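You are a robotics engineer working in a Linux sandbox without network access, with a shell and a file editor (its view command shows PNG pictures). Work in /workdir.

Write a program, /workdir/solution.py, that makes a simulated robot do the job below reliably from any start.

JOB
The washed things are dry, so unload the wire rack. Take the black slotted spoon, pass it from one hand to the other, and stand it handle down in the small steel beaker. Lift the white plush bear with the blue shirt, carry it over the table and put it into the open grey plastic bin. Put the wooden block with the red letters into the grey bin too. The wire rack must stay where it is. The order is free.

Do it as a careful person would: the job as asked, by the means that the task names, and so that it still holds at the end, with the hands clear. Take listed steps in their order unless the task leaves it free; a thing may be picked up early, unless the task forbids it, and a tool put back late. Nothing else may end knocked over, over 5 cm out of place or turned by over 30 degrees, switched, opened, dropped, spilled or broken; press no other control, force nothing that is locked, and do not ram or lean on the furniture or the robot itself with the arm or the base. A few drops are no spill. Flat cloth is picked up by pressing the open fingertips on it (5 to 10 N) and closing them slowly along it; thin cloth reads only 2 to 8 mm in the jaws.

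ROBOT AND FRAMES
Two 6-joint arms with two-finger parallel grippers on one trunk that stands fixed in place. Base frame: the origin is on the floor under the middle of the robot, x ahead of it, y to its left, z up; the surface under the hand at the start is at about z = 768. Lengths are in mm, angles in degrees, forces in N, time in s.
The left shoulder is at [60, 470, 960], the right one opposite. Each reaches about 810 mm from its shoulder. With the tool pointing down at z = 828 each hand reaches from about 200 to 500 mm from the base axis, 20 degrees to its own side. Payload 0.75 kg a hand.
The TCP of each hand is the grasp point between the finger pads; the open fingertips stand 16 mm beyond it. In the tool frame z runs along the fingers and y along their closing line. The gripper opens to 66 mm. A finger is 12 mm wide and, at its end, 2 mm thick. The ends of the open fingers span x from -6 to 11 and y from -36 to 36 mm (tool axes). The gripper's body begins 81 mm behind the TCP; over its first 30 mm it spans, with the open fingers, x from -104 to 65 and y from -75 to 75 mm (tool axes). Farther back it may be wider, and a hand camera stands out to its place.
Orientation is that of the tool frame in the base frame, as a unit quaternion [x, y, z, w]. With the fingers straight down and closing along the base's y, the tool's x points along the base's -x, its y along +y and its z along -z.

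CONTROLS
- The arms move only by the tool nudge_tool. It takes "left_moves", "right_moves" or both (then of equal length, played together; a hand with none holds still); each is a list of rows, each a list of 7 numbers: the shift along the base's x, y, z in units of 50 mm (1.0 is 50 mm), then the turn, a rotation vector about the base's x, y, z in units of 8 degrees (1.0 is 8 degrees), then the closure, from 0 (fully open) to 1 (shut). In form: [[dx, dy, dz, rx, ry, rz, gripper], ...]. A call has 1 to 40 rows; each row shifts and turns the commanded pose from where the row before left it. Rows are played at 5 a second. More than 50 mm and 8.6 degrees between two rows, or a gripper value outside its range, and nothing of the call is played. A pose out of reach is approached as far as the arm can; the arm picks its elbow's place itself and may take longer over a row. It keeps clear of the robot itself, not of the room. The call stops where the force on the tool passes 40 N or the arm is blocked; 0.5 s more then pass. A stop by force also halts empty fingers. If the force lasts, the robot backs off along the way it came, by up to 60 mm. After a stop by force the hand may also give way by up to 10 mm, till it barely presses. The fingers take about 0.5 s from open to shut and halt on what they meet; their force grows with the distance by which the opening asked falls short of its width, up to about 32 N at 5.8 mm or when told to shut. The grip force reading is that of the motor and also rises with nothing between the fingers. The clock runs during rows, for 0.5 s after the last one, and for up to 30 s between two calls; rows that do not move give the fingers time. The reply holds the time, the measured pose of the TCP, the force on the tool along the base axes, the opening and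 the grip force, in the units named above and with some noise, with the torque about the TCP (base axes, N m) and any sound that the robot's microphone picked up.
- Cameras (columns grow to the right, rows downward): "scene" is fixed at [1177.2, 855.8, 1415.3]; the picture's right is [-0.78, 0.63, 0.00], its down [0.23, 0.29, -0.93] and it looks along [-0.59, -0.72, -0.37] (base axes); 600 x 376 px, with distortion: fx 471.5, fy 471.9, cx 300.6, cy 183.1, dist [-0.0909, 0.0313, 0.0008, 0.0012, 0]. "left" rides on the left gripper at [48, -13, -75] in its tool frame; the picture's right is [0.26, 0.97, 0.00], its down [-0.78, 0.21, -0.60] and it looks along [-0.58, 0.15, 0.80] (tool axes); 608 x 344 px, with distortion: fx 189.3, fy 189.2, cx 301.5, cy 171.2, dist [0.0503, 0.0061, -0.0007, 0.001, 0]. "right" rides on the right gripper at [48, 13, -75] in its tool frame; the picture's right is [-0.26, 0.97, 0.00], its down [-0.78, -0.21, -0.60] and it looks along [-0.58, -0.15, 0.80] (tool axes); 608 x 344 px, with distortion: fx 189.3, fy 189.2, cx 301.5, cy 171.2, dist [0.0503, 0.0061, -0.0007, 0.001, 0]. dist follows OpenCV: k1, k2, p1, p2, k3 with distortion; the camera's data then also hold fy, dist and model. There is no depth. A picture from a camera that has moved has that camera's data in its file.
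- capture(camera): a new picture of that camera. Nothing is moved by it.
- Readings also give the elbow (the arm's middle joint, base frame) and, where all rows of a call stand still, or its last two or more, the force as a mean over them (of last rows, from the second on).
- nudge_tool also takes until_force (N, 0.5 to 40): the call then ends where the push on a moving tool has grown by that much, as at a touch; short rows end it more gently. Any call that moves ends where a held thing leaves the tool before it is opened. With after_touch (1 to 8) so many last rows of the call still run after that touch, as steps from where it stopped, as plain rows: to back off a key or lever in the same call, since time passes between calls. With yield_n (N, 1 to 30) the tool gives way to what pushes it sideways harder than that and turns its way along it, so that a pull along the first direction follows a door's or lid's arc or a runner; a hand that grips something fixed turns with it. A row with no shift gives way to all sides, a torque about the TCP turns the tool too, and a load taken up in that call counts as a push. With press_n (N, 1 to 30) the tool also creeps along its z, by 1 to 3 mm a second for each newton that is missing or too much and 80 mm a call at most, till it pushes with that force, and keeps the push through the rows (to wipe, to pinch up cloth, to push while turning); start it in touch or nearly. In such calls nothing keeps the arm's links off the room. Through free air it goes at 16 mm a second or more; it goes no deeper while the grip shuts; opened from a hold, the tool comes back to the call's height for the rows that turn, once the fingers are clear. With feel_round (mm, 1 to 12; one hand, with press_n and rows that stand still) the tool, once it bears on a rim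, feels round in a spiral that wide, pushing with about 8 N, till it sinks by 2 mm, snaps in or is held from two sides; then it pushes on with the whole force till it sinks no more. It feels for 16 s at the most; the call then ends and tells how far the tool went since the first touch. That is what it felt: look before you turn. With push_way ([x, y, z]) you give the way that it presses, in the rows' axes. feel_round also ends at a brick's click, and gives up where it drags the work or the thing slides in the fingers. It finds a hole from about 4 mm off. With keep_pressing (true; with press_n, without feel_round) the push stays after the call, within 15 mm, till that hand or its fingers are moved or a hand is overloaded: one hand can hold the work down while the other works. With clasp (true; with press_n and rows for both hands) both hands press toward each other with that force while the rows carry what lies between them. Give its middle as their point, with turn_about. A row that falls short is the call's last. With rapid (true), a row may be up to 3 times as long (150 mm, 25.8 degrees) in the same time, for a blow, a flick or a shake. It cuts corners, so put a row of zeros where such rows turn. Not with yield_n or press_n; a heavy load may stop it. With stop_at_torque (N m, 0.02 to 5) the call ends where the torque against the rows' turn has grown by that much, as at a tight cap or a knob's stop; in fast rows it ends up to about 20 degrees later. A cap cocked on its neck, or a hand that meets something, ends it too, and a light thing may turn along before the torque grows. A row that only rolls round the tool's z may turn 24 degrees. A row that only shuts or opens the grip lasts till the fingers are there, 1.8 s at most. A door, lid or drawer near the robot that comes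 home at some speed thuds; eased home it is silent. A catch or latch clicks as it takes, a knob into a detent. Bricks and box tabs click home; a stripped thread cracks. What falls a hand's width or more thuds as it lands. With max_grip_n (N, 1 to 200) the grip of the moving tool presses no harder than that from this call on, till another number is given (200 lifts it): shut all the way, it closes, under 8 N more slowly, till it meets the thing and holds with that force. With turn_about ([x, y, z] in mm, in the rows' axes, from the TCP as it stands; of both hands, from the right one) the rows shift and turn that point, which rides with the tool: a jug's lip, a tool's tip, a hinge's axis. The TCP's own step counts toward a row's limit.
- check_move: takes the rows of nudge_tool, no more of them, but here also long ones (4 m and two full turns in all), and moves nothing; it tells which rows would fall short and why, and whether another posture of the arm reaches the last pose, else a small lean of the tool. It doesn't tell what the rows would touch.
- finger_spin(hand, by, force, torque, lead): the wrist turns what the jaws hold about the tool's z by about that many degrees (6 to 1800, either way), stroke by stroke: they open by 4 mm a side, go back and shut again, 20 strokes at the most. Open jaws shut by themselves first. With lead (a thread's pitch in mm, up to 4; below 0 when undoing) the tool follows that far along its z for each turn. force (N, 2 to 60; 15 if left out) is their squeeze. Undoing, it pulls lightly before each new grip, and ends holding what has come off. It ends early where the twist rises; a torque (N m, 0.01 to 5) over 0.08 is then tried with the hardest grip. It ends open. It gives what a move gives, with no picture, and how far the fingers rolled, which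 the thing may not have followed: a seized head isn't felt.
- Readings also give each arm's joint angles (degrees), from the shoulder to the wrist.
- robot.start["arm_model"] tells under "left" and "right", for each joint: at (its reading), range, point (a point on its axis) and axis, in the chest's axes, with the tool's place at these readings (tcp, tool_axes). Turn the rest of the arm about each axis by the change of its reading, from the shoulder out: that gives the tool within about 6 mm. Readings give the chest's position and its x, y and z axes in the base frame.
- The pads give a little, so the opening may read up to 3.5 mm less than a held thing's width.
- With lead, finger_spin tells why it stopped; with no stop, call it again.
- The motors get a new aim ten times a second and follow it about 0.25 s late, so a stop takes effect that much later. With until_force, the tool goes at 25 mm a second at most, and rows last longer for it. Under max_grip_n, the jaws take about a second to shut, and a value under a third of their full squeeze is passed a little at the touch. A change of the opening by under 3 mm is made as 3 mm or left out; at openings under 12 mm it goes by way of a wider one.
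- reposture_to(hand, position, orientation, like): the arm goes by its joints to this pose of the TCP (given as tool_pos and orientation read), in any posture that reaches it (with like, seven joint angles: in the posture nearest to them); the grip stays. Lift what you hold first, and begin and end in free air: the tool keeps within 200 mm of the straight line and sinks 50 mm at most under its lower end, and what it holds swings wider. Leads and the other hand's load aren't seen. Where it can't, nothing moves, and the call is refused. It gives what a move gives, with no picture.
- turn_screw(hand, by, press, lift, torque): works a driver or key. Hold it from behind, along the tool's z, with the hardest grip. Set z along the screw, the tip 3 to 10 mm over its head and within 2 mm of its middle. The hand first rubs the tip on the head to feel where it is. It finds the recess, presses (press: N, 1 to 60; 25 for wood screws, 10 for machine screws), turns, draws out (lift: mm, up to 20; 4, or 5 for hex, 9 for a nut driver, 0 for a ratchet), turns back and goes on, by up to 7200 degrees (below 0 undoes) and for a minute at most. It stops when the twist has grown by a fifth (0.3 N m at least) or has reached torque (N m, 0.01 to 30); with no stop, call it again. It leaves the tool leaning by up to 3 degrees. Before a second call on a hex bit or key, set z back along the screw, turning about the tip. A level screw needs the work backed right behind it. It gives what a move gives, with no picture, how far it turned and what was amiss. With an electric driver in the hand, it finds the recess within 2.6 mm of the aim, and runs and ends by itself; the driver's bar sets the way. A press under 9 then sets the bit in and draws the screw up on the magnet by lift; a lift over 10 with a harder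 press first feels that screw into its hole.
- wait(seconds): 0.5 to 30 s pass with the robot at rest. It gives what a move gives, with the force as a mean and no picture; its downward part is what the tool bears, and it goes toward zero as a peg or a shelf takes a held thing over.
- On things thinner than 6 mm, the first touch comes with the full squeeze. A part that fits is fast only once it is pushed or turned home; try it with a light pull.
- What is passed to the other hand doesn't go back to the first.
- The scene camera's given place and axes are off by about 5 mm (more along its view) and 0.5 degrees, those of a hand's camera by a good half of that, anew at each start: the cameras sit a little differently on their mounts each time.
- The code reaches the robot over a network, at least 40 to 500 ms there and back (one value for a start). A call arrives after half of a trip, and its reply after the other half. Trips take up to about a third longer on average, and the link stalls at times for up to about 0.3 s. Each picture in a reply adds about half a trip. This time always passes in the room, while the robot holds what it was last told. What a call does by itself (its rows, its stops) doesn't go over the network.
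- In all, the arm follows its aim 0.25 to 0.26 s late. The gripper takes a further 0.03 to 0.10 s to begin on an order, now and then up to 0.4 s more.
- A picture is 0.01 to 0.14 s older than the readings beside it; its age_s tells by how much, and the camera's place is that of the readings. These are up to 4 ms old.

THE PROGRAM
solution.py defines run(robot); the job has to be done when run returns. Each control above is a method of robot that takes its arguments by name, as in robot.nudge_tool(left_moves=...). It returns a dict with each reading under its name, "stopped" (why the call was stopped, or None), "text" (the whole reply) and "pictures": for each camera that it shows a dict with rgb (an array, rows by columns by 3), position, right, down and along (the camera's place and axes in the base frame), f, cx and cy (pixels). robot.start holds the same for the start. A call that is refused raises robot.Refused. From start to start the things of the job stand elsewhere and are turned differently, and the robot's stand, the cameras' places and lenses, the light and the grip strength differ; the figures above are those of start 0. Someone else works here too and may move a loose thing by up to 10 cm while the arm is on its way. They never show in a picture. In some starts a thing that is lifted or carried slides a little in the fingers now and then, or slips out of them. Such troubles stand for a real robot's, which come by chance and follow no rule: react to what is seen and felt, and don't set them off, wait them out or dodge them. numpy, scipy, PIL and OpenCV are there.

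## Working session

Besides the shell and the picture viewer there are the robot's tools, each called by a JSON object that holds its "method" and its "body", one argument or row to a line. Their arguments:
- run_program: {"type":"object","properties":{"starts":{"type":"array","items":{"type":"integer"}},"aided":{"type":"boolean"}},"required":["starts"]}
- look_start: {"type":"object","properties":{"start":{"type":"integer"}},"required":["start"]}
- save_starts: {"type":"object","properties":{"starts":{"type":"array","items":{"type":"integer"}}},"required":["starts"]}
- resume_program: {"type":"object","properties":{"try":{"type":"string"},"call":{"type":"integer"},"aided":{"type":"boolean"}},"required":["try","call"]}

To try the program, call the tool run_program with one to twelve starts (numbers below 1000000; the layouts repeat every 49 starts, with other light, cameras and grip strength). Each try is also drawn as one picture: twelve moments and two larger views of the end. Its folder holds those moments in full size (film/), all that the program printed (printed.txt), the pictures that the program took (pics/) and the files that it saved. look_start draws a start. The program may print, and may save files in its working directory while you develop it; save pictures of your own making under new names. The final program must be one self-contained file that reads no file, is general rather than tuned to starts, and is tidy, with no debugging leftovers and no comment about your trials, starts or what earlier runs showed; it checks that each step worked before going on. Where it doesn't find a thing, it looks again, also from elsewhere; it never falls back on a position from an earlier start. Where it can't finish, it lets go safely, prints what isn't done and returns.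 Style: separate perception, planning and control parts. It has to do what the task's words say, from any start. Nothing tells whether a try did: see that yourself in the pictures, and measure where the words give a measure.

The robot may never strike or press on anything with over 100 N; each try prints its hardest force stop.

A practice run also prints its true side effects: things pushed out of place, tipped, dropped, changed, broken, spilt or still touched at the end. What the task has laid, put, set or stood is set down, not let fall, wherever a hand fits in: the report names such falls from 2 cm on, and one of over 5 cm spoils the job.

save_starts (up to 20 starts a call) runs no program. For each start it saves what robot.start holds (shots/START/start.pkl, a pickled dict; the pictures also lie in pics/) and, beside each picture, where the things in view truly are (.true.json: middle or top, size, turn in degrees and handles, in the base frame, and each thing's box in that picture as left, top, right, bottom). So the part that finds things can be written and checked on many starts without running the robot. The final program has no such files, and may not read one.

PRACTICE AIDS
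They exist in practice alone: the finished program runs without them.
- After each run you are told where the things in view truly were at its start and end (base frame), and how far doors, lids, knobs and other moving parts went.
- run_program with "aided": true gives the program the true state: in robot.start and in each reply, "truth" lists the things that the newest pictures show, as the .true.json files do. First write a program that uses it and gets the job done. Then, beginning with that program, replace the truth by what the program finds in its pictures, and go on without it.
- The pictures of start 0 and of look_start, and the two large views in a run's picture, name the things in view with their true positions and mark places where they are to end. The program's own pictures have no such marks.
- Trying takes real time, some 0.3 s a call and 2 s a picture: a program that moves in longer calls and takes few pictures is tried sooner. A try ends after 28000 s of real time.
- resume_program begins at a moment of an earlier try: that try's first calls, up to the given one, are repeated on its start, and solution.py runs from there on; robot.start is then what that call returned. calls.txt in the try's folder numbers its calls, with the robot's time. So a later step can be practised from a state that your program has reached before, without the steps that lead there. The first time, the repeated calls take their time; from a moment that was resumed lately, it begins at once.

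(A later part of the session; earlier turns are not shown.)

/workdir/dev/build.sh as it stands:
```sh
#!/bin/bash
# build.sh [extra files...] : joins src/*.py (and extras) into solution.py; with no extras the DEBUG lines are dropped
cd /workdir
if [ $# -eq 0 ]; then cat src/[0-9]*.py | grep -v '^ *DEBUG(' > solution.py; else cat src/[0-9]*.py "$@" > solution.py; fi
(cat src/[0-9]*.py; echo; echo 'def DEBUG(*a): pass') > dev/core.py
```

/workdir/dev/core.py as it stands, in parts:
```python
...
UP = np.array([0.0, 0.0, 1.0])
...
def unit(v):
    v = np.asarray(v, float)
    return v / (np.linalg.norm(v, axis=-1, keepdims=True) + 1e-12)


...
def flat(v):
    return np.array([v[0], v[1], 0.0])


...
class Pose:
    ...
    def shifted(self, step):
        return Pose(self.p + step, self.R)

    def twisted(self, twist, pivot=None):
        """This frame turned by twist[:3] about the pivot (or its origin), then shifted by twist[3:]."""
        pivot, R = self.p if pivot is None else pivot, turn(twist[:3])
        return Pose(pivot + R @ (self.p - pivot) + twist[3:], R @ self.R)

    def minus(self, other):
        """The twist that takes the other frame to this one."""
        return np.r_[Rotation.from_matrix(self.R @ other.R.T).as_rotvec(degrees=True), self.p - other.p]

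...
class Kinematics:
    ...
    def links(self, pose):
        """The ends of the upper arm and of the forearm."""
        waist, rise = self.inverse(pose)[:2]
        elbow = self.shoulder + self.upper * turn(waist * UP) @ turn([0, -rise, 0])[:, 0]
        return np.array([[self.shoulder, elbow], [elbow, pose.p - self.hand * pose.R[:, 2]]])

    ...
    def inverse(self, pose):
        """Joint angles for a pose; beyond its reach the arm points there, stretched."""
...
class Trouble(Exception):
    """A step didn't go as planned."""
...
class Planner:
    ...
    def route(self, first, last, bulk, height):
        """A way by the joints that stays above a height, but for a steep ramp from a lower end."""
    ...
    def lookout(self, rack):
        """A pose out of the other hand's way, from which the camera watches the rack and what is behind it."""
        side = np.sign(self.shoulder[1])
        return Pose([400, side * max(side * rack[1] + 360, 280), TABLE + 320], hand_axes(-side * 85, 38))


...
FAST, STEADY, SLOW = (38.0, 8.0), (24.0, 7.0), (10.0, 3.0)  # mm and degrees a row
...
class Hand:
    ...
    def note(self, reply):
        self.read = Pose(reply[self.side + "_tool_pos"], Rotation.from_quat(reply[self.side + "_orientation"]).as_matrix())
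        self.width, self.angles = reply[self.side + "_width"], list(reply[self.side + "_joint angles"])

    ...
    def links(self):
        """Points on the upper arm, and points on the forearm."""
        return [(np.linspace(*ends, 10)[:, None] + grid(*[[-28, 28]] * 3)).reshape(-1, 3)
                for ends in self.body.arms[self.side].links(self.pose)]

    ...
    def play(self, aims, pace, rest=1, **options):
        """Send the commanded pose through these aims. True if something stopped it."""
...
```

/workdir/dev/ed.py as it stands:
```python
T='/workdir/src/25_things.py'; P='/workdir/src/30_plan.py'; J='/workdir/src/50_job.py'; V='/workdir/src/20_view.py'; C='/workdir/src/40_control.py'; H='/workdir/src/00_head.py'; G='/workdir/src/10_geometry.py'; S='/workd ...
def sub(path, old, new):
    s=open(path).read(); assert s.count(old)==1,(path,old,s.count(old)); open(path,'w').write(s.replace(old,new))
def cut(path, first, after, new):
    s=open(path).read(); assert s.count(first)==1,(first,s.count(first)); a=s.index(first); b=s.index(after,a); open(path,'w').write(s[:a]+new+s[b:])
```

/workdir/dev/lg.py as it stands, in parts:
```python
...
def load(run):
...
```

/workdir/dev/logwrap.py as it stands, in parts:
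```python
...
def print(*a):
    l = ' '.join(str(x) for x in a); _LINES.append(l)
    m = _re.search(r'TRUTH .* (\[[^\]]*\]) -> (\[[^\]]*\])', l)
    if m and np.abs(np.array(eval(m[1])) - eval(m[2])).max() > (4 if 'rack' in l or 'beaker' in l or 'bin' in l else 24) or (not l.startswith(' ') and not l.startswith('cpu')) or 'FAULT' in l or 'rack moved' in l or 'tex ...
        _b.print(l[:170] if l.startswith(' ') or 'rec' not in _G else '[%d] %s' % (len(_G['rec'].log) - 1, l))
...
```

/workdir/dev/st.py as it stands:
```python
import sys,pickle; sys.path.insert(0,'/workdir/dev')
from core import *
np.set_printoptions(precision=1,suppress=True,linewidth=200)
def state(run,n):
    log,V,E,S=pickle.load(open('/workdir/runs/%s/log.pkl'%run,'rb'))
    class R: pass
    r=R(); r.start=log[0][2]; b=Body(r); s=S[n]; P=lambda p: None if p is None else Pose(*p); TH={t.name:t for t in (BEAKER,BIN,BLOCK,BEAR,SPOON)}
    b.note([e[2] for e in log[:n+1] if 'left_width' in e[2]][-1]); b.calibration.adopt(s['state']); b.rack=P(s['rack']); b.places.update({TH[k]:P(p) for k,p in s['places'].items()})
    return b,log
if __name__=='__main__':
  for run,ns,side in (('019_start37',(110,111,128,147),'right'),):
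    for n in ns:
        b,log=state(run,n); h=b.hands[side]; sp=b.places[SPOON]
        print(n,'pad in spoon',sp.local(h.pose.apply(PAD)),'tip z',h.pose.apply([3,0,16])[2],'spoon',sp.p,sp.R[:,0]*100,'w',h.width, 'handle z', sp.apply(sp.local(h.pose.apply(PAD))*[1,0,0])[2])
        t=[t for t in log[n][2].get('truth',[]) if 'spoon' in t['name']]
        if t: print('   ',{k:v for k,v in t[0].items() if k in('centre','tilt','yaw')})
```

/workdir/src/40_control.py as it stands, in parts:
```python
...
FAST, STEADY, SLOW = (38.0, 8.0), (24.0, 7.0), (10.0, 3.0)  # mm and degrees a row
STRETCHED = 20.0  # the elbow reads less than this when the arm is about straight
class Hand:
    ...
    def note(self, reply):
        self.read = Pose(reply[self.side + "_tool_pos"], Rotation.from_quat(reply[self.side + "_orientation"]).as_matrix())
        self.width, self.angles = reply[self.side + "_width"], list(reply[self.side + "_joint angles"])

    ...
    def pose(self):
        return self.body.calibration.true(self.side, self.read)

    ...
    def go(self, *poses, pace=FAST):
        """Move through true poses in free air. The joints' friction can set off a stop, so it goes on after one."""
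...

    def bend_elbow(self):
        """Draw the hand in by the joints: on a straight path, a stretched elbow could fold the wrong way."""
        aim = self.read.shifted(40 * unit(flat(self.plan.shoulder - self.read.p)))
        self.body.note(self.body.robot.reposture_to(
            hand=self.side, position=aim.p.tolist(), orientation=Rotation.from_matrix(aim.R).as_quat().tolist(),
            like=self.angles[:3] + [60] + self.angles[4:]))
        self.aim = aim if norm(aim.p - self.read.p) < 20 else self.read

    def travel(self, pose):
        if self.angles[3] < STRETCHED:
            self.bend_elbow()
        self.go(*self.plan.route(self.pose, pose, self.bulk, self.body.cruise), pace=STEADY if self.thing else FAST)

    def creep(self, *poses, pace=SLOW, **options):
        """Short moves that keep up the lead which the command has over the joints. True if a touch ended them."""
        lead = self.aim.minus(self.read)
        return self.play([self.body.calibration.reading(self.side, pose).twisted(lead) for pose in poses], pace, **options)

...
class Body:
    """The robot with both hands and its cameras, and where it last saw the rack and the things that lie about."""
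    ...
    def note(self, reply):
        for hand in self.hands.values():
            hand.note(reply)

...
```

```bash
cd /workdir && cat > /tmp/a.py <<'E'
import sys; sys.path.insert(0,'/workdir/dev')
from st import *
log,V,E,S=pickle.load(open('/workdir/runs/024_start52/log.pkl','rb'))
for n in list(range(4,18)):
    name,kw,r=log[n]
    if 'left_width' not in r: print(n,name,kw); continue
    print(n,name,kw if name!='nudge_tool' else [(k,len(v)) for k,v in kw.items()],'%.1f'%r['t'],np.array(r['left_tool_pos']),np.array(r['left_joint angles']),'F',np.array(r['left_wrist_force']), (r['stopped'] or '')[:60])
print(log[5][2]['text']); print(log[6][2]['text'])
E
python /tmp/a.py; sed -n 55,75p runs/024_start57/debug.txt | cut -c1-200
```

```text
4 capture {'camera': 'left'}
5 reposture_to {'hand': 'left', 'position': [332.0815974668422, 49.09034074563279, 1027.9], 'orientation': [0.0, 0.9999830004334876, 0.004999915002167439, -0.002999949001300463], 'like': [57.1, 52.7, 0.0, 60, 0.1, 117.1, 57.1]} 5.3 [ 349.2   23.3 1032.9] [ 57.1  56.6   0.    1.8  -0.1 123.5  57.1] F [ 10.2 -15.6  13. ] 
6 nudge_tool [('left_moves', 23)] 11.4 [ 520.5  273.  1106.1] [  9.6  53.3   0.    1.8  47.1 126.6 -52.7] F [10.9 -2.1  8.7] stopped in row 23 (left hand): the arm was blocked; the comm
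7 nudge_tool [('left_moves', 7)] 12.5 [ 520.5  273.  1106.2] [  9.6  53.3   0.    1.7  47.1 126.6 -52.7] F [11.  -1.9  7.6] 
8 capture {'camera': 'left'}
9 nudge_tool [('right_moves', 6)] 15.6 [ 520.4  273.  1106.5] [  9.6  53.3   0.    1.6  47.1 126.6 -52.7] F [ 7.8 -1.8  5.7] 
10 capture {'camera': 'right'}
11 nudge_tool [('right_moves', 11)] 27.3 [ 520.5  272.8 1106.6] [  9.6  53.3   0.    1.4  47.1 126.6 -52.7] F [ 3.5 -1.2  2.5] 
12 capture {'camera': 'right'}
13 reposture_to {'hand': 'left', 'position': [483.7267681152812, 288.5394223767168, 1106.6], 'orientation': [0.6748333367461942, 0.6628362996484841, -0.305924445991608, 0.10797333387939108], 'like': [9.6, 53.3, 0.0, 60, 47.1, 126.6, -52.7]} 30.5 [ 489.1  287.5 1088.1] [  8.6  30.    0.   49.6  38.6 111.3 -70.8] F [24.5 -3.5  8. ] 
14 nudge_tool [('left_moves', 8)] 33.0 [445.3 155.3 976.6] [ 32.3  29.3   0.   65.5  17.5  86.6 -90.3] F [ 5.9 -2.8  5.5] 
15 capture {'camera': 'left'}
16 nudge_tool [('left_moves', 7)] 36.1 [ 437.7  280.6 1081.8] [  9.4   4.3   0.   89.3  39.4  80.8 -82.2] F [15.5 -2.8  4.3] 
17 nudge_tool [('right_moves', 10)] 39.2 [ 437.5  280.8 1081.9] [  9.3   4.2   0.   89.4  39.5  80.8 -82.2] F [13.3 -2.2  2. ] 
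t: 5.3
left_tool_pos: [349.2, 23.3, 1032.9]
left_orientation: [-0.001, 1.0, 0.014, -0.008]
left_wrist_force: [10.2, -15.6, 13.0]
left_torque: [-0.46, -0.17, -0.06]
left_width: 66.0
left_grip_force: 0.0
left_joint angles: [57.1, 56.6, 0.0, 1.8, -0.1, 123.5, 57.1]
left_elbow: [213.9, 232.0, 1075.9]
right_tool_pos: [348.1, -232.2, 1086.5]
right_orientation: [-0.001, 1.0, -0.004, -0.006]
right_wrist_force: [-0.1, 0.7, 0.0]
right_torque: [-0.02, -0.12, -0.05]
right_width: 66.0
right_grip_force: 0.0
right_joint angles: [39.5, 3.5, 0.0, 80.6, 0.1, 96.7, 39.4]
right_elbow: [120.0, -419.9, 1256.0]
chest position: [-0.0, -0.1, 960.0]
chest axes: [[1.0, 0.0, 0.0], [0.0, 1.0, 0.0], [0.0, 0.0, 1.0]]
t: 11.4
left_tool_pos: [520.5, 273.0, 1106.1]
left_orientation: [0.674, 0.664, -0.306, 0.107]
left_wrist_force: [10.9, -2.1, 8.7]
left_torque: [0.05, -0.08, 0.09]
left_width: 66.0
left_grip_force: 0.0
left_joint angles: [9.6, 53.3, 0.0, 1.8, 47.1, 126.6, -52.7]
left_elbow: [332.1, 423.9, 1092.2]
right_tool_pos: [348.1, -232.4, 1086.4]
right_orientation: [-0.001, 1.0, -0.004, -0.006]
right_wrist_force: [0.3, 1.2, 0.5]
right_torque: [-0.03, -0.07, -0.04]
right_width: 66.0
right_grip_force: 0.1
right_joint angles: [39.5, 3.5, 0.0, 80.6, 0.1, 96.7, 39.4]
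right_elbow: [120.1, -421.0, 1255.9]
left joints allow a turn about the tool's z of: [0.0, 0.0]
chest position: [-0.0, -0.1, 960.0]
chest axes: [[1.0, 0.0, 0.0], [0.0, 1.0, 0.0], [0.0, 0.0, 1.0]]
stops so far: 1
stopped in row 23 (left hand): the arm was blocked; the commanded pose is now the measured one
  [113 249s] eased left [-0.1 -0.  -0.   0.7  1.3  3. ] F [ 1.7 -0.3  6.9]
  [114 249s] hint beaker c 0.96 s 1.00 v 1.00 sure [365.2 129.5 868. ] err [-0.9 -4.8  0.   0. ]
    [115] TRUTH slotted spoon [370.0, 132.0, 880.0] -> [363.0, 152.0, 870.0] 107.0 21
  [120 255s] stands spoon c 1.00 s 1.00 v 0.41 fits [356.9 158.  864.7] err [ 0.2 10.9 -2.6 98.7]
  [120 255s] second 0.99509555
All done.
cpu 18 s
```

```bash
cd /workdir && cat > /tmp/e.py <<'E'
import sys; sys.path.insert(0,'dev')
from ed import *
cut(C,'    def bend_elbow(self):','    def creep(','''    def bend_elbow(self):
        """Draw a stretched arm in by its joints; on a straight path the elbow could fold the wrong way and stick."""
        for _ in range(4):
            if self.angles[3] > STRETCHED:
                return
            aim = self.read.shifted(50 * unit(flat(self.plan.shoulder - self.read.p)))
            self.body.note(self.body.robot.reposture_to(
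                hand=self.side, position=aim.p.tolist(), orientation=Rotation.from_matrix(aim.R).as_quat().tolist(),
                like=self.angles[:3] + [60] + self.angles[4:]))
            self.aim = aim
        raise Trouble(f"the {self.side} elbow doesn't bend")

    def travel(self, pose):
        self.bend_elbow()
        self.go(*self.plan.route(self.pose, pose, self.bulk, self.body.cruise), pace=STEADY if self.thing else FAST)

''')
E
python /tmp/e.py && sed -n '/def bend_elbow/,/def creep/p' src/40_control.py; cat > /tmp/t.py <<'E'


def run(robot):
    np.set_printoptions(precision=1, suppress=True)
    class R:
        start = robot.start; Refused = robot.Refused
        def __getattr__(s, name):
            def call(**kw):
                r = getattr(robot, name)(**kw)
                print(name, r['t'], r['left_tool_pos'], r['left_joint angles'], r['left_wrist_force'], r['stopped'])
                return r
            return call
    b = Body(R()); h = b.hands['left']; print(h.angles)
    h.travel(h.plan.lookout(np.array([422, -115, 768.])))
    print(h.pose.minus(h.plan.lookout(np.array([422, -115, 768.]))))
def DEBUG(*a): pass
E
dev/build.sh /tmp/t.py
```

```text
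    def bend_elbow(self):
        """Draw a stretched arm in by its joints; on a straight path the elbow could fold the wrong way and stick."""
        for _ in range(4):
            if self.angles[3] > STRETCHED:
                return
            aim = self.read.shifted(50 * unit(flat(self.plan.shoulder - self.read.p)))
            self.body.note(self.body.robot.reposture_to(
                hand=self.side, position=aim.p.tolist(), orientation=Rotation.from_matrix(aim.R).as_quat().tolist(),
                like=self.angles[:3] + [60] + self.angles[4:]))
            self.aim = aim
        raise Trouble(f"the {self.side} elbow doesn't bend")

    def travel(self, pose):
        self.bend_elbow()
        self.go(*self.plan.route(self.pose, pose, self.bulk, self.body.cruise), pace=STEADY if self.thing else FAST)

    def creep(self, *poses, pace=SLOW, **options):
```

{"method": "run_program", "body": {
  "starts": [52,57,101,150],
  "aided": true
}}

```text
start 52: the program crashed; ended at 6 s after 4 calls; force stops 0; side effects: none; picture: runs/025_start52/film.png
truly, at the start (base frame, mm): slotted spoon middle [291.0, -96.0, 779.0], turned -84.0 degrees; steel beaker top [407.0, 124.0, 771.0], turned -42.0 degrees; plush toy middle [476.0, -174.0, 802.0]; grey toy bin top [526.0, -456.0, 772.0], turned -115.0 degrees; letter block middle [482.0, -35.0, 785.0], turned -90.0 degrees; steel beaker middle [407.0, 124.0, 818.0], turned -42.0 degrees; wire rack middle [422.0, -115.0, 823.0], turned -91.0 degrees; grey toy bin middle [526.0, -456.0, 805.0], turned -115.0 degrees
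truly, at the end (base frame, mm): slotted spoon middle [291.0, -96.0, 779.0], turned -84.0 degrees; steel beaker top [407.0, 124.0, 771.0], turned -42.0 degrees; plush toy middle [476.0, -174.0, 802.0]; grey toy bin top [526.0, -456.0, 772.0], turned -115.0 degrees; letter block middle [482.0, -35.0, 785.0], turned -90.0 degrees; steel beaker middle [407.0, 124.0, 818.0], turned -42.0 degrees; wire rack middle [422.0, -115.0, 823.0], turned -91.0 degrees; grey toy bin middle [526.0, -456.0, 805.0], turned -115.0 degrees
[57.1, 52.7, 0.0, 11.0, 0.1, 117.1, 57.1]
reposture_to 1.8 [348.6, 24.6, 1034.7] [57.1, 56.4, 0.0, 1.8, -0.1, 123.8, 57.1] [9.7, -14.5, 11.5] None
reposture_to 3.0 [343.6, 31.8, 1030.5] [57.1, 57.0, 0.0, 1.8, -0.1, 126.6, 57.1] [9.1, -13.9, 12.5] None
reposture_to 4.2 [343.6, 31.8, 1030.5] [57.1, 57.0, 0.0, 1.7, -0.1, 126.6, 57.1] [9.0, -12.6, 10.8] None
reposture_to 5.3 [343.5, 31.8, 1030.5] [57.1, 57.0, 0.0, 1.7, -0.1, 126.6, 57.1] [7.8, -11.2, 9.6] None
Traceback (most recent call last):
  File "solution.py", line 1731, in run
    h.travel(h.plan.lookout(np.array([422, -115, 768.])))
    ~~~~~~~~^^^^^^^^^^^^^^^^^^^^^^^^^^^^^^^^^^^^^^^^^^^^^
  File "solution.py", line 1168, in travel
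    self.bend_elbow()
    ~~~~~~~~~~~~~~~^^
  File "solution.py", line 1165, in bend_elbow
    raise Trouble(f"the {self.side} elbow doesn't bend")
<run_path>.Trouble: the left elbow doesn't bend

start 57: the program ran to its end; ended at 5 s after 1 calls; force stops 0; side effects: none; picture: runs/025_start57/film.png
truly, at the start (base frame, mm): slotted spoon middle [291.0, -96.0, 779.0], turned -84.0 degrees; steel beaker top [374.0, 136.0, 771.0], turned 87.0 degrees; plush toy middle [476.0, -174.0, 802.0]; grey toy bin top [403.0, -544.0, 772.0], turned 99.0 degrees; letter block middle [482.0, -35.0, 785.0], turned -90.0 degrees; steel beaker middle [374.0, 136.0, 818.0], turned 87.0 degrees; wire rack middle [422.0, -115.0, 823.0], turned -91.0 degrees
truly, at the end (base frame, mm): slotted spoon middle [291.0, -96.0, 779.0], turned -84.0 degrees; steel beaker top [374.0, 136.0, 771.0], turned 87.0 degrees; plush toy middle [476.0, -174.0, 802.0]; grey toy bin top [403.0, -544.0, 772.0], turned 99.0 degrees; letter block middle [482.0, -35.0, 785.0], turned -90.0 degrees; steel beaker middle [374.0, 136.0, 818.0], turned 87.0 degrees; wire rack middle [422.0, -115.0, 823.0], turned -91.0 degrees
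[56.9, 48.0, 0.0, 20.4, 0.1, 112.4, 56.8]
nudge_tool 5.1 [403.3, 280.1, 1088.2] [11.2, -1.9, 0.0, 94.9, 37.3, 80.6, -77.7] [15.0, -3.5, 6.2] None
[ 0.2  3.  -0.8  3.3  0.1  0.2]

start 101: the program ran to its end; ended at 5 s after 1 calls; force stops 0; side effects: none; picture: runs/025_start101/film.png
truly, at the start (base frame, mm): slotted spoon middle [291.0, -96.0, 779.0], turned -84.0 degrees; steel beaker top [407.0, 124.0, 771.0], turned -42.0 degrees; plush toy middle [476.0, -174.0, 802.0]; grey toy bin top [526.0, -456.0, 772.0], turned -115.0 degrees; letter block middle [482.0, -35.0, 785.0], turned -90.0 degrees; steel beaker middle [407.0, 124.0, 818.0], turned -42.0 degrees; wire rack middle [422.0, -115.0, 823.0], turned -91.0 degrees; grey toy bin middle [526.0, -456.0, 805.0], turned -115.0 degrees
truly, at the end (base frame, mm): slotted spoon middle [291.0, -96.0, 779.0], turned -84.0 degrees; steel beaker top [407.0, 124.0, 771.0], turned -42.0 degrees; plush toy middle [476.0, -174.0, 802.0]; grey toy bin top [526.0, -456.0, 772.0], turned -115.0 degrees; letter block middle [482.0, -35.0, 785.0], turned -90.0 degrees; steel beaker middle [407.0, 124.0, 818.0], turned -42.0 degrees; wire rack middle [422.0, -115.0, 823.0], turned -91.0 degrees; grey toy bin middle [526.0, -456.0, 805.0], turned -115.0 degrees
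[55.5, 35.5, 0.0, 43.4, 0.1, 101.9, 55.4]
nudge_tool 5.0 [403.2, 279.5, 1087.2] [11.1, -1.8, 0.0, 95.2, 37.9, 80.5, -78.3] [14.6, -2.6, 4.6] None
[-0.3  3.1 -1.   3.2 -0.5 -0.8]

start 150: the program ran to its end; ended at 6 s after 1 calls; force stops 0; side effects: none; picture: runs/025_start150/film.png
truly, at the start (base frame, mm): slotted spoon middle [291.0, -96.0, 779.0], turned -84.0 degrees; steel beaker top [407.0, 124.0, 771.0], turned -42.0 degrees; plush toy middle [476.0, -174.0, 802.0]; grey toy bin top [526.0, -456.0, 772.0], turned -115.0 degrees; letter block middle [482.0, -35.0, 785.0], turned -90.0 degrees; steel beaker middle [407.0, 124.0, 818.0], turned -42.0 degrees; wire rack middle [422.0, -115.0, 823.0], turned -91.0 degrees
truly, at the end (base frame, mm): slotted spoon middle [291.0, -96.0, 779.0], turned -84.0 degrees; steel beaker top [407.0, 124.0, 771.0], turned -42.0 degrees; plush toy middle [476.0, -174.0, 802.0]; grey toy bin top [526.0, -456.0, 772.0], turned -115.0 degrees; letter block middle [482.0, -35.0, 785.0], turned -90.0 degrees; steel beaker middle [407.0, 124.0, 818.0], turned -42.0 degrees; wire rack middle [422.0, -115.0, 823.0], turned -91.0 degrees
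[63.5, 36.3, 0.0, 42.0, 0.1, 102.5, 63.5]
nudge_tool 5.3 [402.9, 279.8, 1087.1] [11.1, -1.8, 0.0, 95.0, 37.6, 80.7, -78.0] [15.1, -3.0, 4.4] None
[ 0.   3.3 -1.   2.9 -0.2 -0.9]
```

```bash
cd /workdir && cat > /tmp/t.py <<'E'


def run(robot):
    import os
    k = int(open('/tmp/k').read()) if os.path.exists('/tmp/k') else 0
    open('/tmp/k', 'w').write(str(k + 1))
    np.set_printoptions(precision=1, suppress=True)
    class R:
        start = robot.start; Refused = robot.Refused
        def __getattr__(s, name):
            def call(**kw):
                r = getattr(robot, name)(**kw)
                print(name, r.get('t'), r.get('left_tool_pos'), r.get('left_joint angles'), r.get('left_wrist_force'), r['stopped'])
                if name == 'check_move': print(r['text'])
                return r
            return call
    b = Body(R()); h = b.hands['left']; print(k, h.angles)
    def like(p):
        q = b.arms['left'].inverse(p); return [-q[0], 79 - q[1], 0, q[2] + 11, -q[3], q[4], -q[5]]
    def rep(p, lk=True):
        kw = dict(like=[float(x) for x in like(p)]) if lk else {}
        print('to', p.p, np.array(like(p)))
        b.note(b.robot.reposture_to(hand='left', position=p.p.tolist(), orientation=Rotation.from_matrix(p.R).as_quat().tolist(), **kw))
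    inward = unit(flat(h.plan.shoulder - h.read.p)); out = h.plan.lookout(np.array([422, -115, 768.]))
    if k == 0: rep(out)
    if k == 1: rep(h.read.shifted(120 * inward))
    if k == 2: rep(h.read.shifted(50 * inward))
    if k == 3: rep(h.read.shifted(50 * inward)); rep(out)
    if k == 4: rep(h.read.shifted(50 * inward)); rep(h.read.shifted(120 * inward))
def DEBUG(*a): pass
E
rm -f /tmp/k; dev/build.sh /tmp/t.py
```

```text
(no output)
```

{"method": "run_program", "body": {
  "starts": [52],
  "aided": true
}}

```text
start 52: the program ran to its end; ended at 3 s after 1 calls; force stops 0; side effects: none; picture: runs/026_start52/film.png
truly, at the start (base frame, mm): slotted spoon middle [291.0, -96.0, 779.0], turned -84.0 degrees; steel beaker top [407.0, 124.0, 771.0], turned -42.0 degrees; plush toy middle [476.0, -174.0, 802.0]; grey toy bin top [526.0, -456.0, 772.0], turned -115.0 degrees; letter block middle [482.0, -35.0, 785.0], turned -90.0 degrees; steel beaker middle [407.0, 124.0, 818.0], turned -42.0 degrees; wire rack middle [422.0, -115.0, 823.0], turned -91.0 degrees; grey toy bin middle [526.0, -456.0, 805.0], turned -115.0 degrees
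truly, at the end (base frame, mm): slotted spoon middle [291.0, -96.0, 779.0], turned -84.0 degrees; steel beaker top [407.0, 124.0, 771.0], turned -42.0 degrees; plush toy middle [476.0, -174.0, 802.0]; grey toy bin top [526.0, -456.0, 772.0], turned -115.0 degrees; letter block middle [482.0, -35.0, 785.0], turned -90.0 degrees; steel beaker middle [407.0, 124.0, 818.0], turned -42.0 degrees; wire rack middle [422.0, -115.0, 823.0], turned -91.0 degrees; grey toy bin middle [526.0, -456.0, 805.0], turned -115.0 degrees
0 [57.1, 52.7, 0.0, 11.0, 0.1, 117.1, 57.1]
to [ 400.  280. 1088.] [ 11.6  -4.1   0.   97.6  37.3  77.1 -78.9]
reposture_to 2.7 [402.8, 279.3, 1076.3] [11.8, -2.5, 0.0, 97.5, 36.8, 77.6, -78.5] [13.6, -2.7, 3.6] None
```

{"method": "run_program", "body": {
  "starts": [52],
  "aided": true
}}

```text
start 52: the program ran to its end; ended at 2 s after 1 calls; force stops 0; side effects: none; picture: runs/027_start52/film.png
truly, at the start (base frame, mm): slotted spoon middle [291.0, -96.0, 779.0], turned -84.0 degrees; steel beaker top [407.0, 124.0, 771.0], turned -42.0 degrees; plush toy middle [476.0, -174.0, 802.0]; grey toy bin top [526.0, -456.0, 772.0], turned -115.0 degrees; letter block middle [482.0, -35.0, 785.0], turned -90.0 degrees; steel beaker middle [407.0, 124.0, 818.0], turned -42.0 degrees; wire rack middle [422.0, -115.0, 823.0], turned -91.0 degrees; grey toy bin middle [526.0, -456.0, 805.0], turned -115.0 degrees
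truly, at the end (base frame, mm): slotted spoon middle [291.0, -96.0, 779.0], turned -84.0 degrees; steel beaker top [407.0, 124.0, 771.0], turned -42.0 degrees; plush toy middle [476.0, -174.0, 802.0]; grey toy bin top [526.0, -456.0, 772.0], turned -115.0 degrees; letter block middle [482.0, -35.0, 785.0], turned -90.0 degrees; steel beaker middle [407.0, 124.0, 818.0], turned -42.0 degrees; wire rack middle [422.0, -115.0, 823.0], turned -91.0 degrees; grey toy bin middle [526.0, -456.0, 805.0], turned -115.0 degrees
1 [57.1, 52.7, 0.0, 11.0, 0.1, 117.1, 57.1]
to [ 288.6  116.3 1027.9] [57.1 12.8  0.  79.5 -0.  88.4 57.1]
reposture_to 2.3 [342.2, 34.1, 1046.9] [57.1, 55.1, 0.0, 1.8, 0.0, 126.6, 57.1] [9.4, -13.9, 11.6] None
```

{"method": "run_program", "body": {
  "starts": [52],
  "aided": true
}}

```text
start 52: the program ran to its end; ended at 2 s after 1 calls; force stops 0; side effects: none; picture: runs/028_start52/film.png
truly, at the start (base frame, mm): slotted spoon middle [291.0, -96.0, 779.0], turned -84.0 degrees; steel beaker top [407.0, 124.0, 771.0], turned -42.0 degrees; plush toy middle [476.0, -174.0, 802.0]; grey toy bin top [526.0, -456.0, 772.0], turned -115.0 degrees; letter block middle [482.0, -35.0, 785.0], turned -90.0 degrees; steel beaker middle [407.0, 124.0, 818.0], turned -42.0 degrees; wire rack middle [422.0, -115.0, 823.0], turned -91.0 degrees; grey toy bin middle [526.0, -456.0, 805.0], turned -115.0 degrees
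truly, at the end (base frame, mm): slotted spoon middle [291.0, -96.0, 779.0], turned -84.0 degrees; steel beaker top [407.0, 124.0, 771.0], turned -42.0 degrees; plush toy middle [476.0, -174.0, 802.0]; grey toy bin top [526.0, -456.0, 772.0], turned -115.0 degrees; letter block middle [482.0, -35.0, 785.0], turned -90.0 degrees; steel beaker middle [407.0, 124.0, 818.0], turned -42.0 degrees; wire rack middle [422.0, -115.0, 823.0], turned -91.0 degrees; grey toy bin middle [526.0, -456.0, 805.0], turned -115.0 degrees
2 [57.1, 52.7, 0.0, 11.0, 0.1, 117.1, 57.1]
to [ 326.7   57.5 1027.9] [57.1 28.6  0.  55.2 -0.  96.8 57.1]
reposture_to 1.8 [348.9, 24.1, 1034.6] [57.1, 56.4, 0.0, 1.8, -0.1, 123.7, 57.1] [9.7, -14.5, 11.5] None
```

{"method": "run_program", "body": {
  "starts": [52],
  "aided": true
}}

```text
start 52: the program ran to its end; ended at 5 s after 2 calls; force stops 0; side effects: none; picture: runs/029_start52/film.png
truly, at the start (base frame, mm): slotted spoon middle [291.0, -96.0, 779.0], turned -84.0 degrees; steel beaker top [407.0, 124.0, 771.0], turned -42.0 degrees; plush toy middle [476.0, -174.0, 802.0]; grey toy bin top [526.0, -456.0, 772.0], turned -115.0 degrees; letter block middle [482.0, -35.0, 785.0], turned -90.0 degrees; steel beaker middle [407.0, 124.0, 818.0], turned -42.0 degrees; wire rack middle [422.0, -115.0, 823.0], turned -91.0 degrees; grey toy bin middle [526.0, -456.0, 805.0], turned -115.0 degrees
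truly, at the end (base frame, mm): slotted spoon middle [291.0, -96.0, 779.0], turned -84.0 degrees; steel beaker top [407.0, 124.0, 771.0], turned -42.0 degrees; plush toy middle [476.0, -174.0, 802.0]; grey toy bin top [526.0, -456.0, 772.0], turned -115.0 degrees; letter block middle [482.0, -35.0, 785.0], turned -90.0 degrees; wire rack middle [422.0, -115.0, 823.0], turned -91.0 degrees; steel beaker middle [407.0, 124.0, 818.0], turned -42.0 degrees; grey toy bin middle [526.0, -456.0, 805.0], turned -115.0 degrees; latch of network plug A middle [759.0, 293.0, 782.0], turned to -0.0 degrees (shut 0.0, open 4.0); network plug A middle [761.0, 293.0, 774.0], turned 110.0 degrees
truly, parts that move: latch of network plug A turns from 0 (shut) to 4 (open) degrees: -0 at the start, -0 to -0 on the way, -0 at the end
3 [57.1, 52.7, 0.0, 11.0, 0.1, 117.1, 57.1]
to [ 326.7   57.5 1027.9] [57.1 28.6  0.  55.2 -0.  96.8 57.1]
reposture_to 1.8 [348.9, 24.1, 1034.6] [57.1, 56.4, 0.0, 1.8, -0.1, 123.7, 57.1] [9.7, -14.5, 11.5] None
to [ 400.  280. 1088.] [ 11.6  -4.1   0.   97.6  37.3  77.1 -78.9]
reposture_to 4.7 [502.3, 232.9, 1106.3] [16.0, 52.1, 0.0, 1.8, 41.3, 126.6, -47.4] [3.9, -1.8, -4.8] None
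```

```bash
cd /workdir && cat > /tmp/e.py <<'E'
import sys; sys.path.insert(0,'dev')
from ed import *
cut(C,'    def bend_elbow(self):','    def travel(','''    def bend_elbow(self):
        """A stretched elbow folds the wrong way and sticks, unless the wrist is on its way down as it is drawn in."""
        for _ in range(3):
            if self.elbow > STRETCHED:
                return
            outward = unit(self.body.arms[self.side].links(self.read)[1, 1] - self.plan.shoulder)
            self.play([self.read.shifted(45 * UP), self.read.shifted(-25 * outward)], STEADY)
        raise Trouble(f"the {self.side} elbow doesn't bend")

''')
sub(C,'''self.width, self.angles = reply[self.side + "_width"], list(reply[self.side + "_joint angles"])''','''self.width, self.elbow = reply[self.side + "_width"], reply[self.side + "_joint angles"][3]''')
E
python /tmp/e.py; cat > /tmp/t.py <<'E'


def run(robot):
    import os
    k = int(open('/tmp/k').read()) if os.path.exists('/tmp/k') else 0
    open('/tmp/k', 'w').write(str(k + 1))
    np.set_printoptions(precision=1, suppress=True)
    class R:
        start = robot.start; Refused = robot.Refused
        def __getattr__(s, name):
            def call(**kw):
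                r = getattr(robot, name)(**kw)
                print(name, r.get('t'), r.get('left_tool_pos'), r.get('left_joint angles'), r.get('left_wrist_force'), r['stopped'])
                return r
            return call
    b = Body(R()); h = b.hands['left']; print(k, h.elbow)
    inward = unit(flat(h.plan.shoulder - h.read.p)); out = h.plan.lookout(np.array([422, -115, 768.]))
    first = h.read
    for trial in range(6):
        print('trial', trial)
        if trial:
            # stretch it, and fold it the wrong way
            away = first.shifted(-20 * inward + [0, 0, 10 * trial - 30])
            h.travel(first.shifted(30 * inward + [0, 0, 10 * trial - 30])); h.play([away], STEADY)
            if trial > 1: h.play([h.read.shifted(40 * inward + 30 * UP)], STEADY)
            if trial > 3: h.play([out], STEADY)
        print('bend')
        try: h.travel(out)
        except Trouble as e: print(e)
        print(h.pose.minus(out))
def DEBUG(*a): pass
E
rm -f /tmp/k; dev/build.sh /tmp/t.py
```

```text
(no output)
```

{"method": "run_program", "body": {
  "starts": [52],
  "aided": true
}}

```text
start 52: the program crashed; ended at 7 s after 6 calls; force stops 0; side effects: none; picture: runs/030_start52/film.png
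truly, at the start (base frame, mm): slotted spoon middle [291.0, -96.0, 779.0], turned -84.0 degrees; steel beaker top [407.0, 124.0, 771.0], turned -42.0 degrees; plush toy middle [476.0, -174.0, 802.0]; grey toy bin top [526.0, -456.0, 772.0], turned -115.0 degrees; letter block middle [482.0, -35.0, 785.0], turned -90.0 degrees; steel beaker middle [407.0, 124.0, 818.0], turned -42.0 degrees; wire rack middle [422.0, -115.0, 823.0], turned -91.0 degrees; grey toy bin middle [526.0, -456.0, 805.0], turned -115.0 degrees
truly, at the end (base frame, mm): slotted spoon middle [291.0, -96.0, 779.0], turned -84.0 degrees; steel beaker top [407.0, 124.0, 771.0], turned -42.0 degrees; plush toy middle [476.0, -174.0, 802.0]; grey toy bin top [526.0, -456.0, 772.0], turned -115.0 degrees; letter block middle [482.0, -35.0, 785.0], turned -90.0 degrees; steel beaker middle [407.0, 124.0, 818.0], turned -42.0 degrees; wire rack middle [422.0, -115.0, 823.0], turned -91.0 degrees; grey toy bin middle [526.0, -456.0, 805.0], turned -115.0 degrees
0 11.0
trial 0
bend
nudge_tool 0.9 [353.3, 15.4, 1027.6] [57.1, 52.8, 0.0, 10.8, 0.2, 117.2, 57.1] [-0.4, -0.4, -1.0] None
nudge_tool 2.1 [353.3, 15.4, 1027.5] [57.1, 52.7, 0.0, 11.1, 0.2, 117.1, 57.1] [-0.3, -0.8, -1.8] None
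nudge_tool 3.2 [353.3, 15.5, 1027.5] [57.1, 52.6, 0.0, 11.2, 0.2, 117.1, 57.1] [-0.1, -1.5, -1.6] None
the left elbow doesn't bend
[  29.    30.7   81.6  -46.7 -264.5  -60.5]
trial 1
nudge_tool 4.4 [353.3, 15.6, 1027.5] [57.1, 52.6, 0.0, 11.3, 0.2, 117.0, 57.1] [0.4, -0.4, -2.3] None
nudge_tool 5.5 [353.3, 15.6, 1027.5] [57.1, 52.5, 0.0, 11.4, 0.2, 117.0, 57.1] [0.0, -1.4, -2.2] None
nudge_tool 6.7 [352.8, 16.3, 1027.5] [57.1, 52.5, 0.0, 11.5, 0.2, 117.1, 57.1] [1.3, -2.4, -2.9] None
Traceback (most recent call last):
  File "solution.py", line 1738, in run
    h.travel(first.shifted(30 * inward + [0, 0, 10 * trial - 30])); h.play([away], STEADY)
    ~~~~~~~~^^^^^^^^^^^^^^^^^^^^^^^^^^^^^^^^^^^^^^^^^^^^^^^^^^^^^^
  File "solution.py", line 1165, in travel
    self.bend_elbow()
    ~~~~~~~~~~~~~~~^^
  File "solution.py", line 1162, in bend_elbow
    raise Trouble(f"the {self.side} elbow doesn't bend")
<run_path>.Trouble: the left elbow doesn't bend
```

```bash
cd /workdir && cat > /tmp/e.py <<'E'
import sys; sys.path.insert(0,'dev')
from ed import *
cut(C,'    def bend_elbow(self):','    def travel(','''    def bend_elbow(self):
        """A stretched elbow folds the wrong way and sticks, unless the wrist is on its way down as it is drawn in."""
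        for _ in range(3):
            if self.elbow > STRETCHED:
                return
            outward = unit(self.body.arms[self.side].links(self.read)[1, 1] - self.plan.shoulder)
            self.play([self.read.shifted(12 * outward)], SLOW)
            self.play([self.read.shifted(-30 * UP)], STEADY)
        raise Trouble(f"the {self.side} elbow doesn't bend")

''')
E
python /tmp/e.py; sed -i 's/^            h.travel(first.shifted(30 \* inward/            if h.elbow < 20: break\n            h.travel(first.shifted(30 * inward/' /tmp/t.py; rm -f /tmp/k; dev/build.sh /tmp/t.py
```

```text
(no output)
```

{"method": "run_program", "body": {
  "starts": [52],
  "aided": true
}}

```text
start 52: the program ran to its end; ended at 8 s after 6 calls; force stops 0; side effects: none; picture: runs/031_start52/film.png
truly, at the start (base frame, mm): slotted spoon middle [291.0, -96.0, 779.0], turned -84.0 degrees; steel beaker top [407.0, 124.0, 771.0], turned -42.0 degrees; plush toy middle [476.0, -174.0, 802.0]; grey toy bin top [526.0, -456.0, 772.0], turned -115.0 degrees; letter block middle [482.0, -35.0, 785.0], turned -90.0 degrees; steel beaker middle [407.0, 124.0, 818.0], turned -42.0 degrees; wire rack middle [422.0, -115.0, 823.0], turned -91.0 degrees; grey toy bin middle [526.0, -456.0, 805.0], turned -115.0 degrees
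truly, at the end (base frame, mm): slotted spoon middle [291.0, -96.0, 779.0], turned -84.0 degrees; steel beaker top [407.0, 124.0, 771.0], turned -42.0 degrees; plush toy middle [476.0, -174.0, 802.0]; grey toy bin top [526.0, -456.0, 772.0], turned -115.0 degrees; letter block middle [482.0, -35.0, 785.0], turned -90.0 degrees; steel beaker middle [407.0, 124.0, 818.0], turned -42.0 degrees; wire rack middle [422.0, -115.0, 823.0], turned -91.0 degrees; grey toy bin middle [526.0, -456.0, 805.0], turned -115.0 degrees
0 11.0
trial 0
bend
nudge_tool 0.9 [353.4, 15.4, 1027.6] [57.1, 52.9, 0.0, 10.7, 0.2, 117.3, 57.1] [-0.7, -0.2, -0.7] None
nudge_tool 2.6 [352.0, 17.0, 1010.1] [57.1, 59.0, 0.0, 1.8, 0.2, 122.3, 57.1] [10.0, -16.0, 12.0] None
nudge_tool 4.1 [351.6, 16.7, 1010.2] [57.1, 59.0, 0.0, 1.8, 0.4, 122.3, 57.1] [6.5, -10.4, 7.0] None
nudge_tool 5.2 [351.7, 16.5, 1008.2] [57.1, 59.1, 0.0, 2.0, 0.4, 122.2, 57.1] [-6.5, 10.7, -6.3] None
nudge_tool 6.6 [352.5, 15.2, 997.6] [57.1, 58.2, 0.0, 6.2, 0.4, 120.3, 57.1] [-6.0, 9.9, -11.3] None
nudge_tool 8.1 [351.6, 17.3, 979.9] [57.1, 62.3, 0.0, 1.8, 0.3, 123.0, 57.1] [11.3, -16.6, 10.3] None
the left elbow doesn't bend
[  35.7   29.8   82.5  -48.4 -262.7 -108.1]
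trial 1
```

```bash
cd /workdir && cat > /tmp/e.py <<'E'
import sys; sys.path.insert(0,'dev')
from ed import *
cut(C,'    def bend_elbow(self):','    def travel(','''    def bend_elbow(self):
        """A stretched elbow may fold the wrong way and stick. Turning the hand under as it is drawn in prevents that."""
        for _ in range(3):
            if self.elbow > STRETCHED:
                return
            wrist = self.body.arms[self.side].links(self.read)[1, 1]
            outward = unit(wrist - self.plan.shoulder)
            under = unit(np.cross(UP, outward))
            steps = ((0, 2.5), (6, 2), (12, -15))
            self.play([self.read.twisted(np.r_[angle * under, out * outward], wrist) for angle, out in steps], SLOW)
        raise Trouble(f"the {self.side} elbow doesn't bend")

''')
E
python /tmp/e.py; rm -f /tmp/k; dev/build.sh /tmp/t.py
```

```text
(no output)
```

{"method": "run_program", "body": {
  "starts": [52],
  "aided": true
}}

```text
start 52: the program ran to its end; ended at 81 s after 24 calls; force stops 0; side effects: none; picture: runs/032_start52/film.png
truly, at the start (base frame, mm): slotted spoon middle [291.0, -96.0, 779.0], turned -84.0 degrees; steel beaker top [407.0, 124.0, 771.0], turned -42.0 degrees; plush toy middle [476.0, -174.0, 802.0]; grey toy bin top [526.0, -456.0, 772.0], turned -115.0 degrees; letter block middle [482.0, -35.0, 785.0], turned -90.0 degrees; steel beaker middle [407.0, 124.0, 818.0], turned -42.0 degrees; wire rack middle [422.0, -115.0, 823.0], turned -91.0 degrees; grey toy bin middle [526.0, -456.0, 805.0], turned -115.0 degrees
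truly, at the end (base frame, mm): slotted spoon middle [291.0, -96.0, 779.0], turned -84.0 degrees; steel beaker top [407.0, 124.0, 771.0], turned -42.0 degrees; plush toy middle [476.0, -174.0, 802.0]; grey toy bin top [526.0, -456.0, 772.0], turned -115.0 degrees; letter block middle [482.0, -35.0, 785.0], turned -90.0 degrees; wire rack middle [422.0, -115.0, 823.0], turned -91.0 degrees; steel beaker middle [407.0, 124.0, 818.0], turned -42.0 degrees; grey toy bin middle [526.0, -456.0, 805.0], turned -115.0 degrees
 44.3, 1013.0] [57.0, 31.7, 0.0, 52.8, 0.3, 95.5, 56.9] [-11.4, 19.5, -8.4] None
nudge_tool 14.8 [358.2, 7.9, 1011.8] [57.0, 51.8, 0.0, 16.2, 0.3, 112.2, 57.0] [-8.4, 11.2, -2.3] None
bend
nudge_tool 17.8 [323.2, 62.1, 1000.0] [57.0, 38.8, 0.0, 44.0, 0.4, 110.7, 56.9] [16.5, -25.3, 5.6] None
nudge_tool 23.1 [396.2, 288.2, 1088.1] [9.9, -3.4, 0.0, 96.8, 37.9, 81.2, -79.5] [14.0, -3.0, 5.0] None
[-0.3  3.  -1.2 -3.8  8.2  0.1]
trial 2
nudge_tool 28.7 [331.0, 50.2, 1022.6] [57.1, 29.8, 0.0, 54.1, 0.2, 95.9, 56.9] [-12.4, 17.8, -8.0] None
nudge_tool 30.3 [355.7, 11.1, 1020.7] [57.1, 50.3, 0.0, 17.3, 0.2, 112.5, 57.0] [-8.6, 11.9, -4.3] None
nudge_tool 32.1 [328.3, 54.2, 1039.0] [57.1, 30.6, 0.0, 49.6, 0.2, 101.2, 56.9] [14.7, -23.0, 8.8] None
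bend
nudge_tool 37.4 [393.5, 291.9, 1087.0] [9.3, -4.1, 0.0, 97.8, 38.0, 81.3, -79.8] [14.1, -1.9, 4.5] None
[-0.3  3.1 -0.9 -6.5 11.9 -1. ]
trial 3
nudge_tool 42.9 [329.4, 54.6, 1031.8] [56.9, 28.9, 0.0, 53.9, 0.2, 97.2, 56.8] [-11.3, 19.2, -9.4] None
nudge_tool 44.5 [353.7, 15.5, 1030.7] [57.0, 49.5, 0.0, 16.8, 0.2, 113.8, 56.9] [-8.0, 11.7, -3.6] None
nudge_tool 46.2 [322.9, 62.8, 1050.0] [57.1, 28.1, 0.0, 51.7, 0.2, 101.5, 56.9] [15.4, -20.9, 8.6] None
bend
nudge_tool 51.5 [391.5, 296.5, 1087.1] [8.6, -4.7, 0.0, 98.4, 38.0, 81.5, -80.7] [14.1, -2.0, 5.1] None
[-0.2  2.8 -1.  -8.5 16.5 -0.9]
trial 4
nudge_tool 57.1 [325.2, 58.9, 1042.4] [57.1, 27.7, 0.0, 53.9, 0.2, 98.3, 56.9] [-7.8, 12.8, -4.4] None
nudge_tool 58.6 [350.1, 19.3, 1040.7] [57.1, 47.2, 0.0, 19.1, 0.2, 113.5, 56.9] [-8.4, 14.8, -6.1] None
nudge_tool 60.6 [317.2, 70.1, 1060.3] [57.2, 25.7, 0.0, 53.6, 0.2, 101.7, 56.9] [13.9, -20.8, 9.0] None
nudge_tool 64.5 [383.9, 300.1, 1092.1] [8.2, -6.8, 0.0, 99.9, 38.0, 81.3, -80.9] [-11.2, -0.9, -6.0] None
bend
nudge_tool 65.9 [384.0, 300.1, 1092.5] [8.2, -6.8, 0.0, 99.8, 38.1, 81.4, -80.9] [-10.4, 0.5, -5.8] None
[ -0.4   1.8  -0.7 -16.   20.1   4.5]
trial 5
nudge_tool 71.4 [323.0, 61.7, 1050.9] [57.2, 27.1, 0.0, 53.2, 0.2, 99.6, 57.2] [-10.1, 18.5, -8.9] None
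nudge_tool 73.0 [347.7, 22.8, 1049.7] [57.2, 48.0, 0.0, 15.7, 0.2, 116.3, 57.3] [-6.1, 10.1, -2.6] None
nudge_tool 74.9 [311.2, 78.0, 1069.3] [57.3, 23.8, 0.0, 54.9, 0.2, 102.5, 57.3] [13.9, -19.7, 8.0] None
nudge_tool 79.0 [381.1, 304.7, 1092.7] [7.4, -7.5, 0.0, 100.6, 38.2, 81.7, -81.9] [-11.4, -0.1, -7.0] None
bend
nudge_tool 80.3 [381.4, 304.9, 1093.1] [7.4, -7.5, 0.0, 100.5, 38.2, 81.8, -82.1] [-7.2, -0.3, -3.4] None
[ -0.6   1.5  -1.1 -18.6  24.9   5.1]
```

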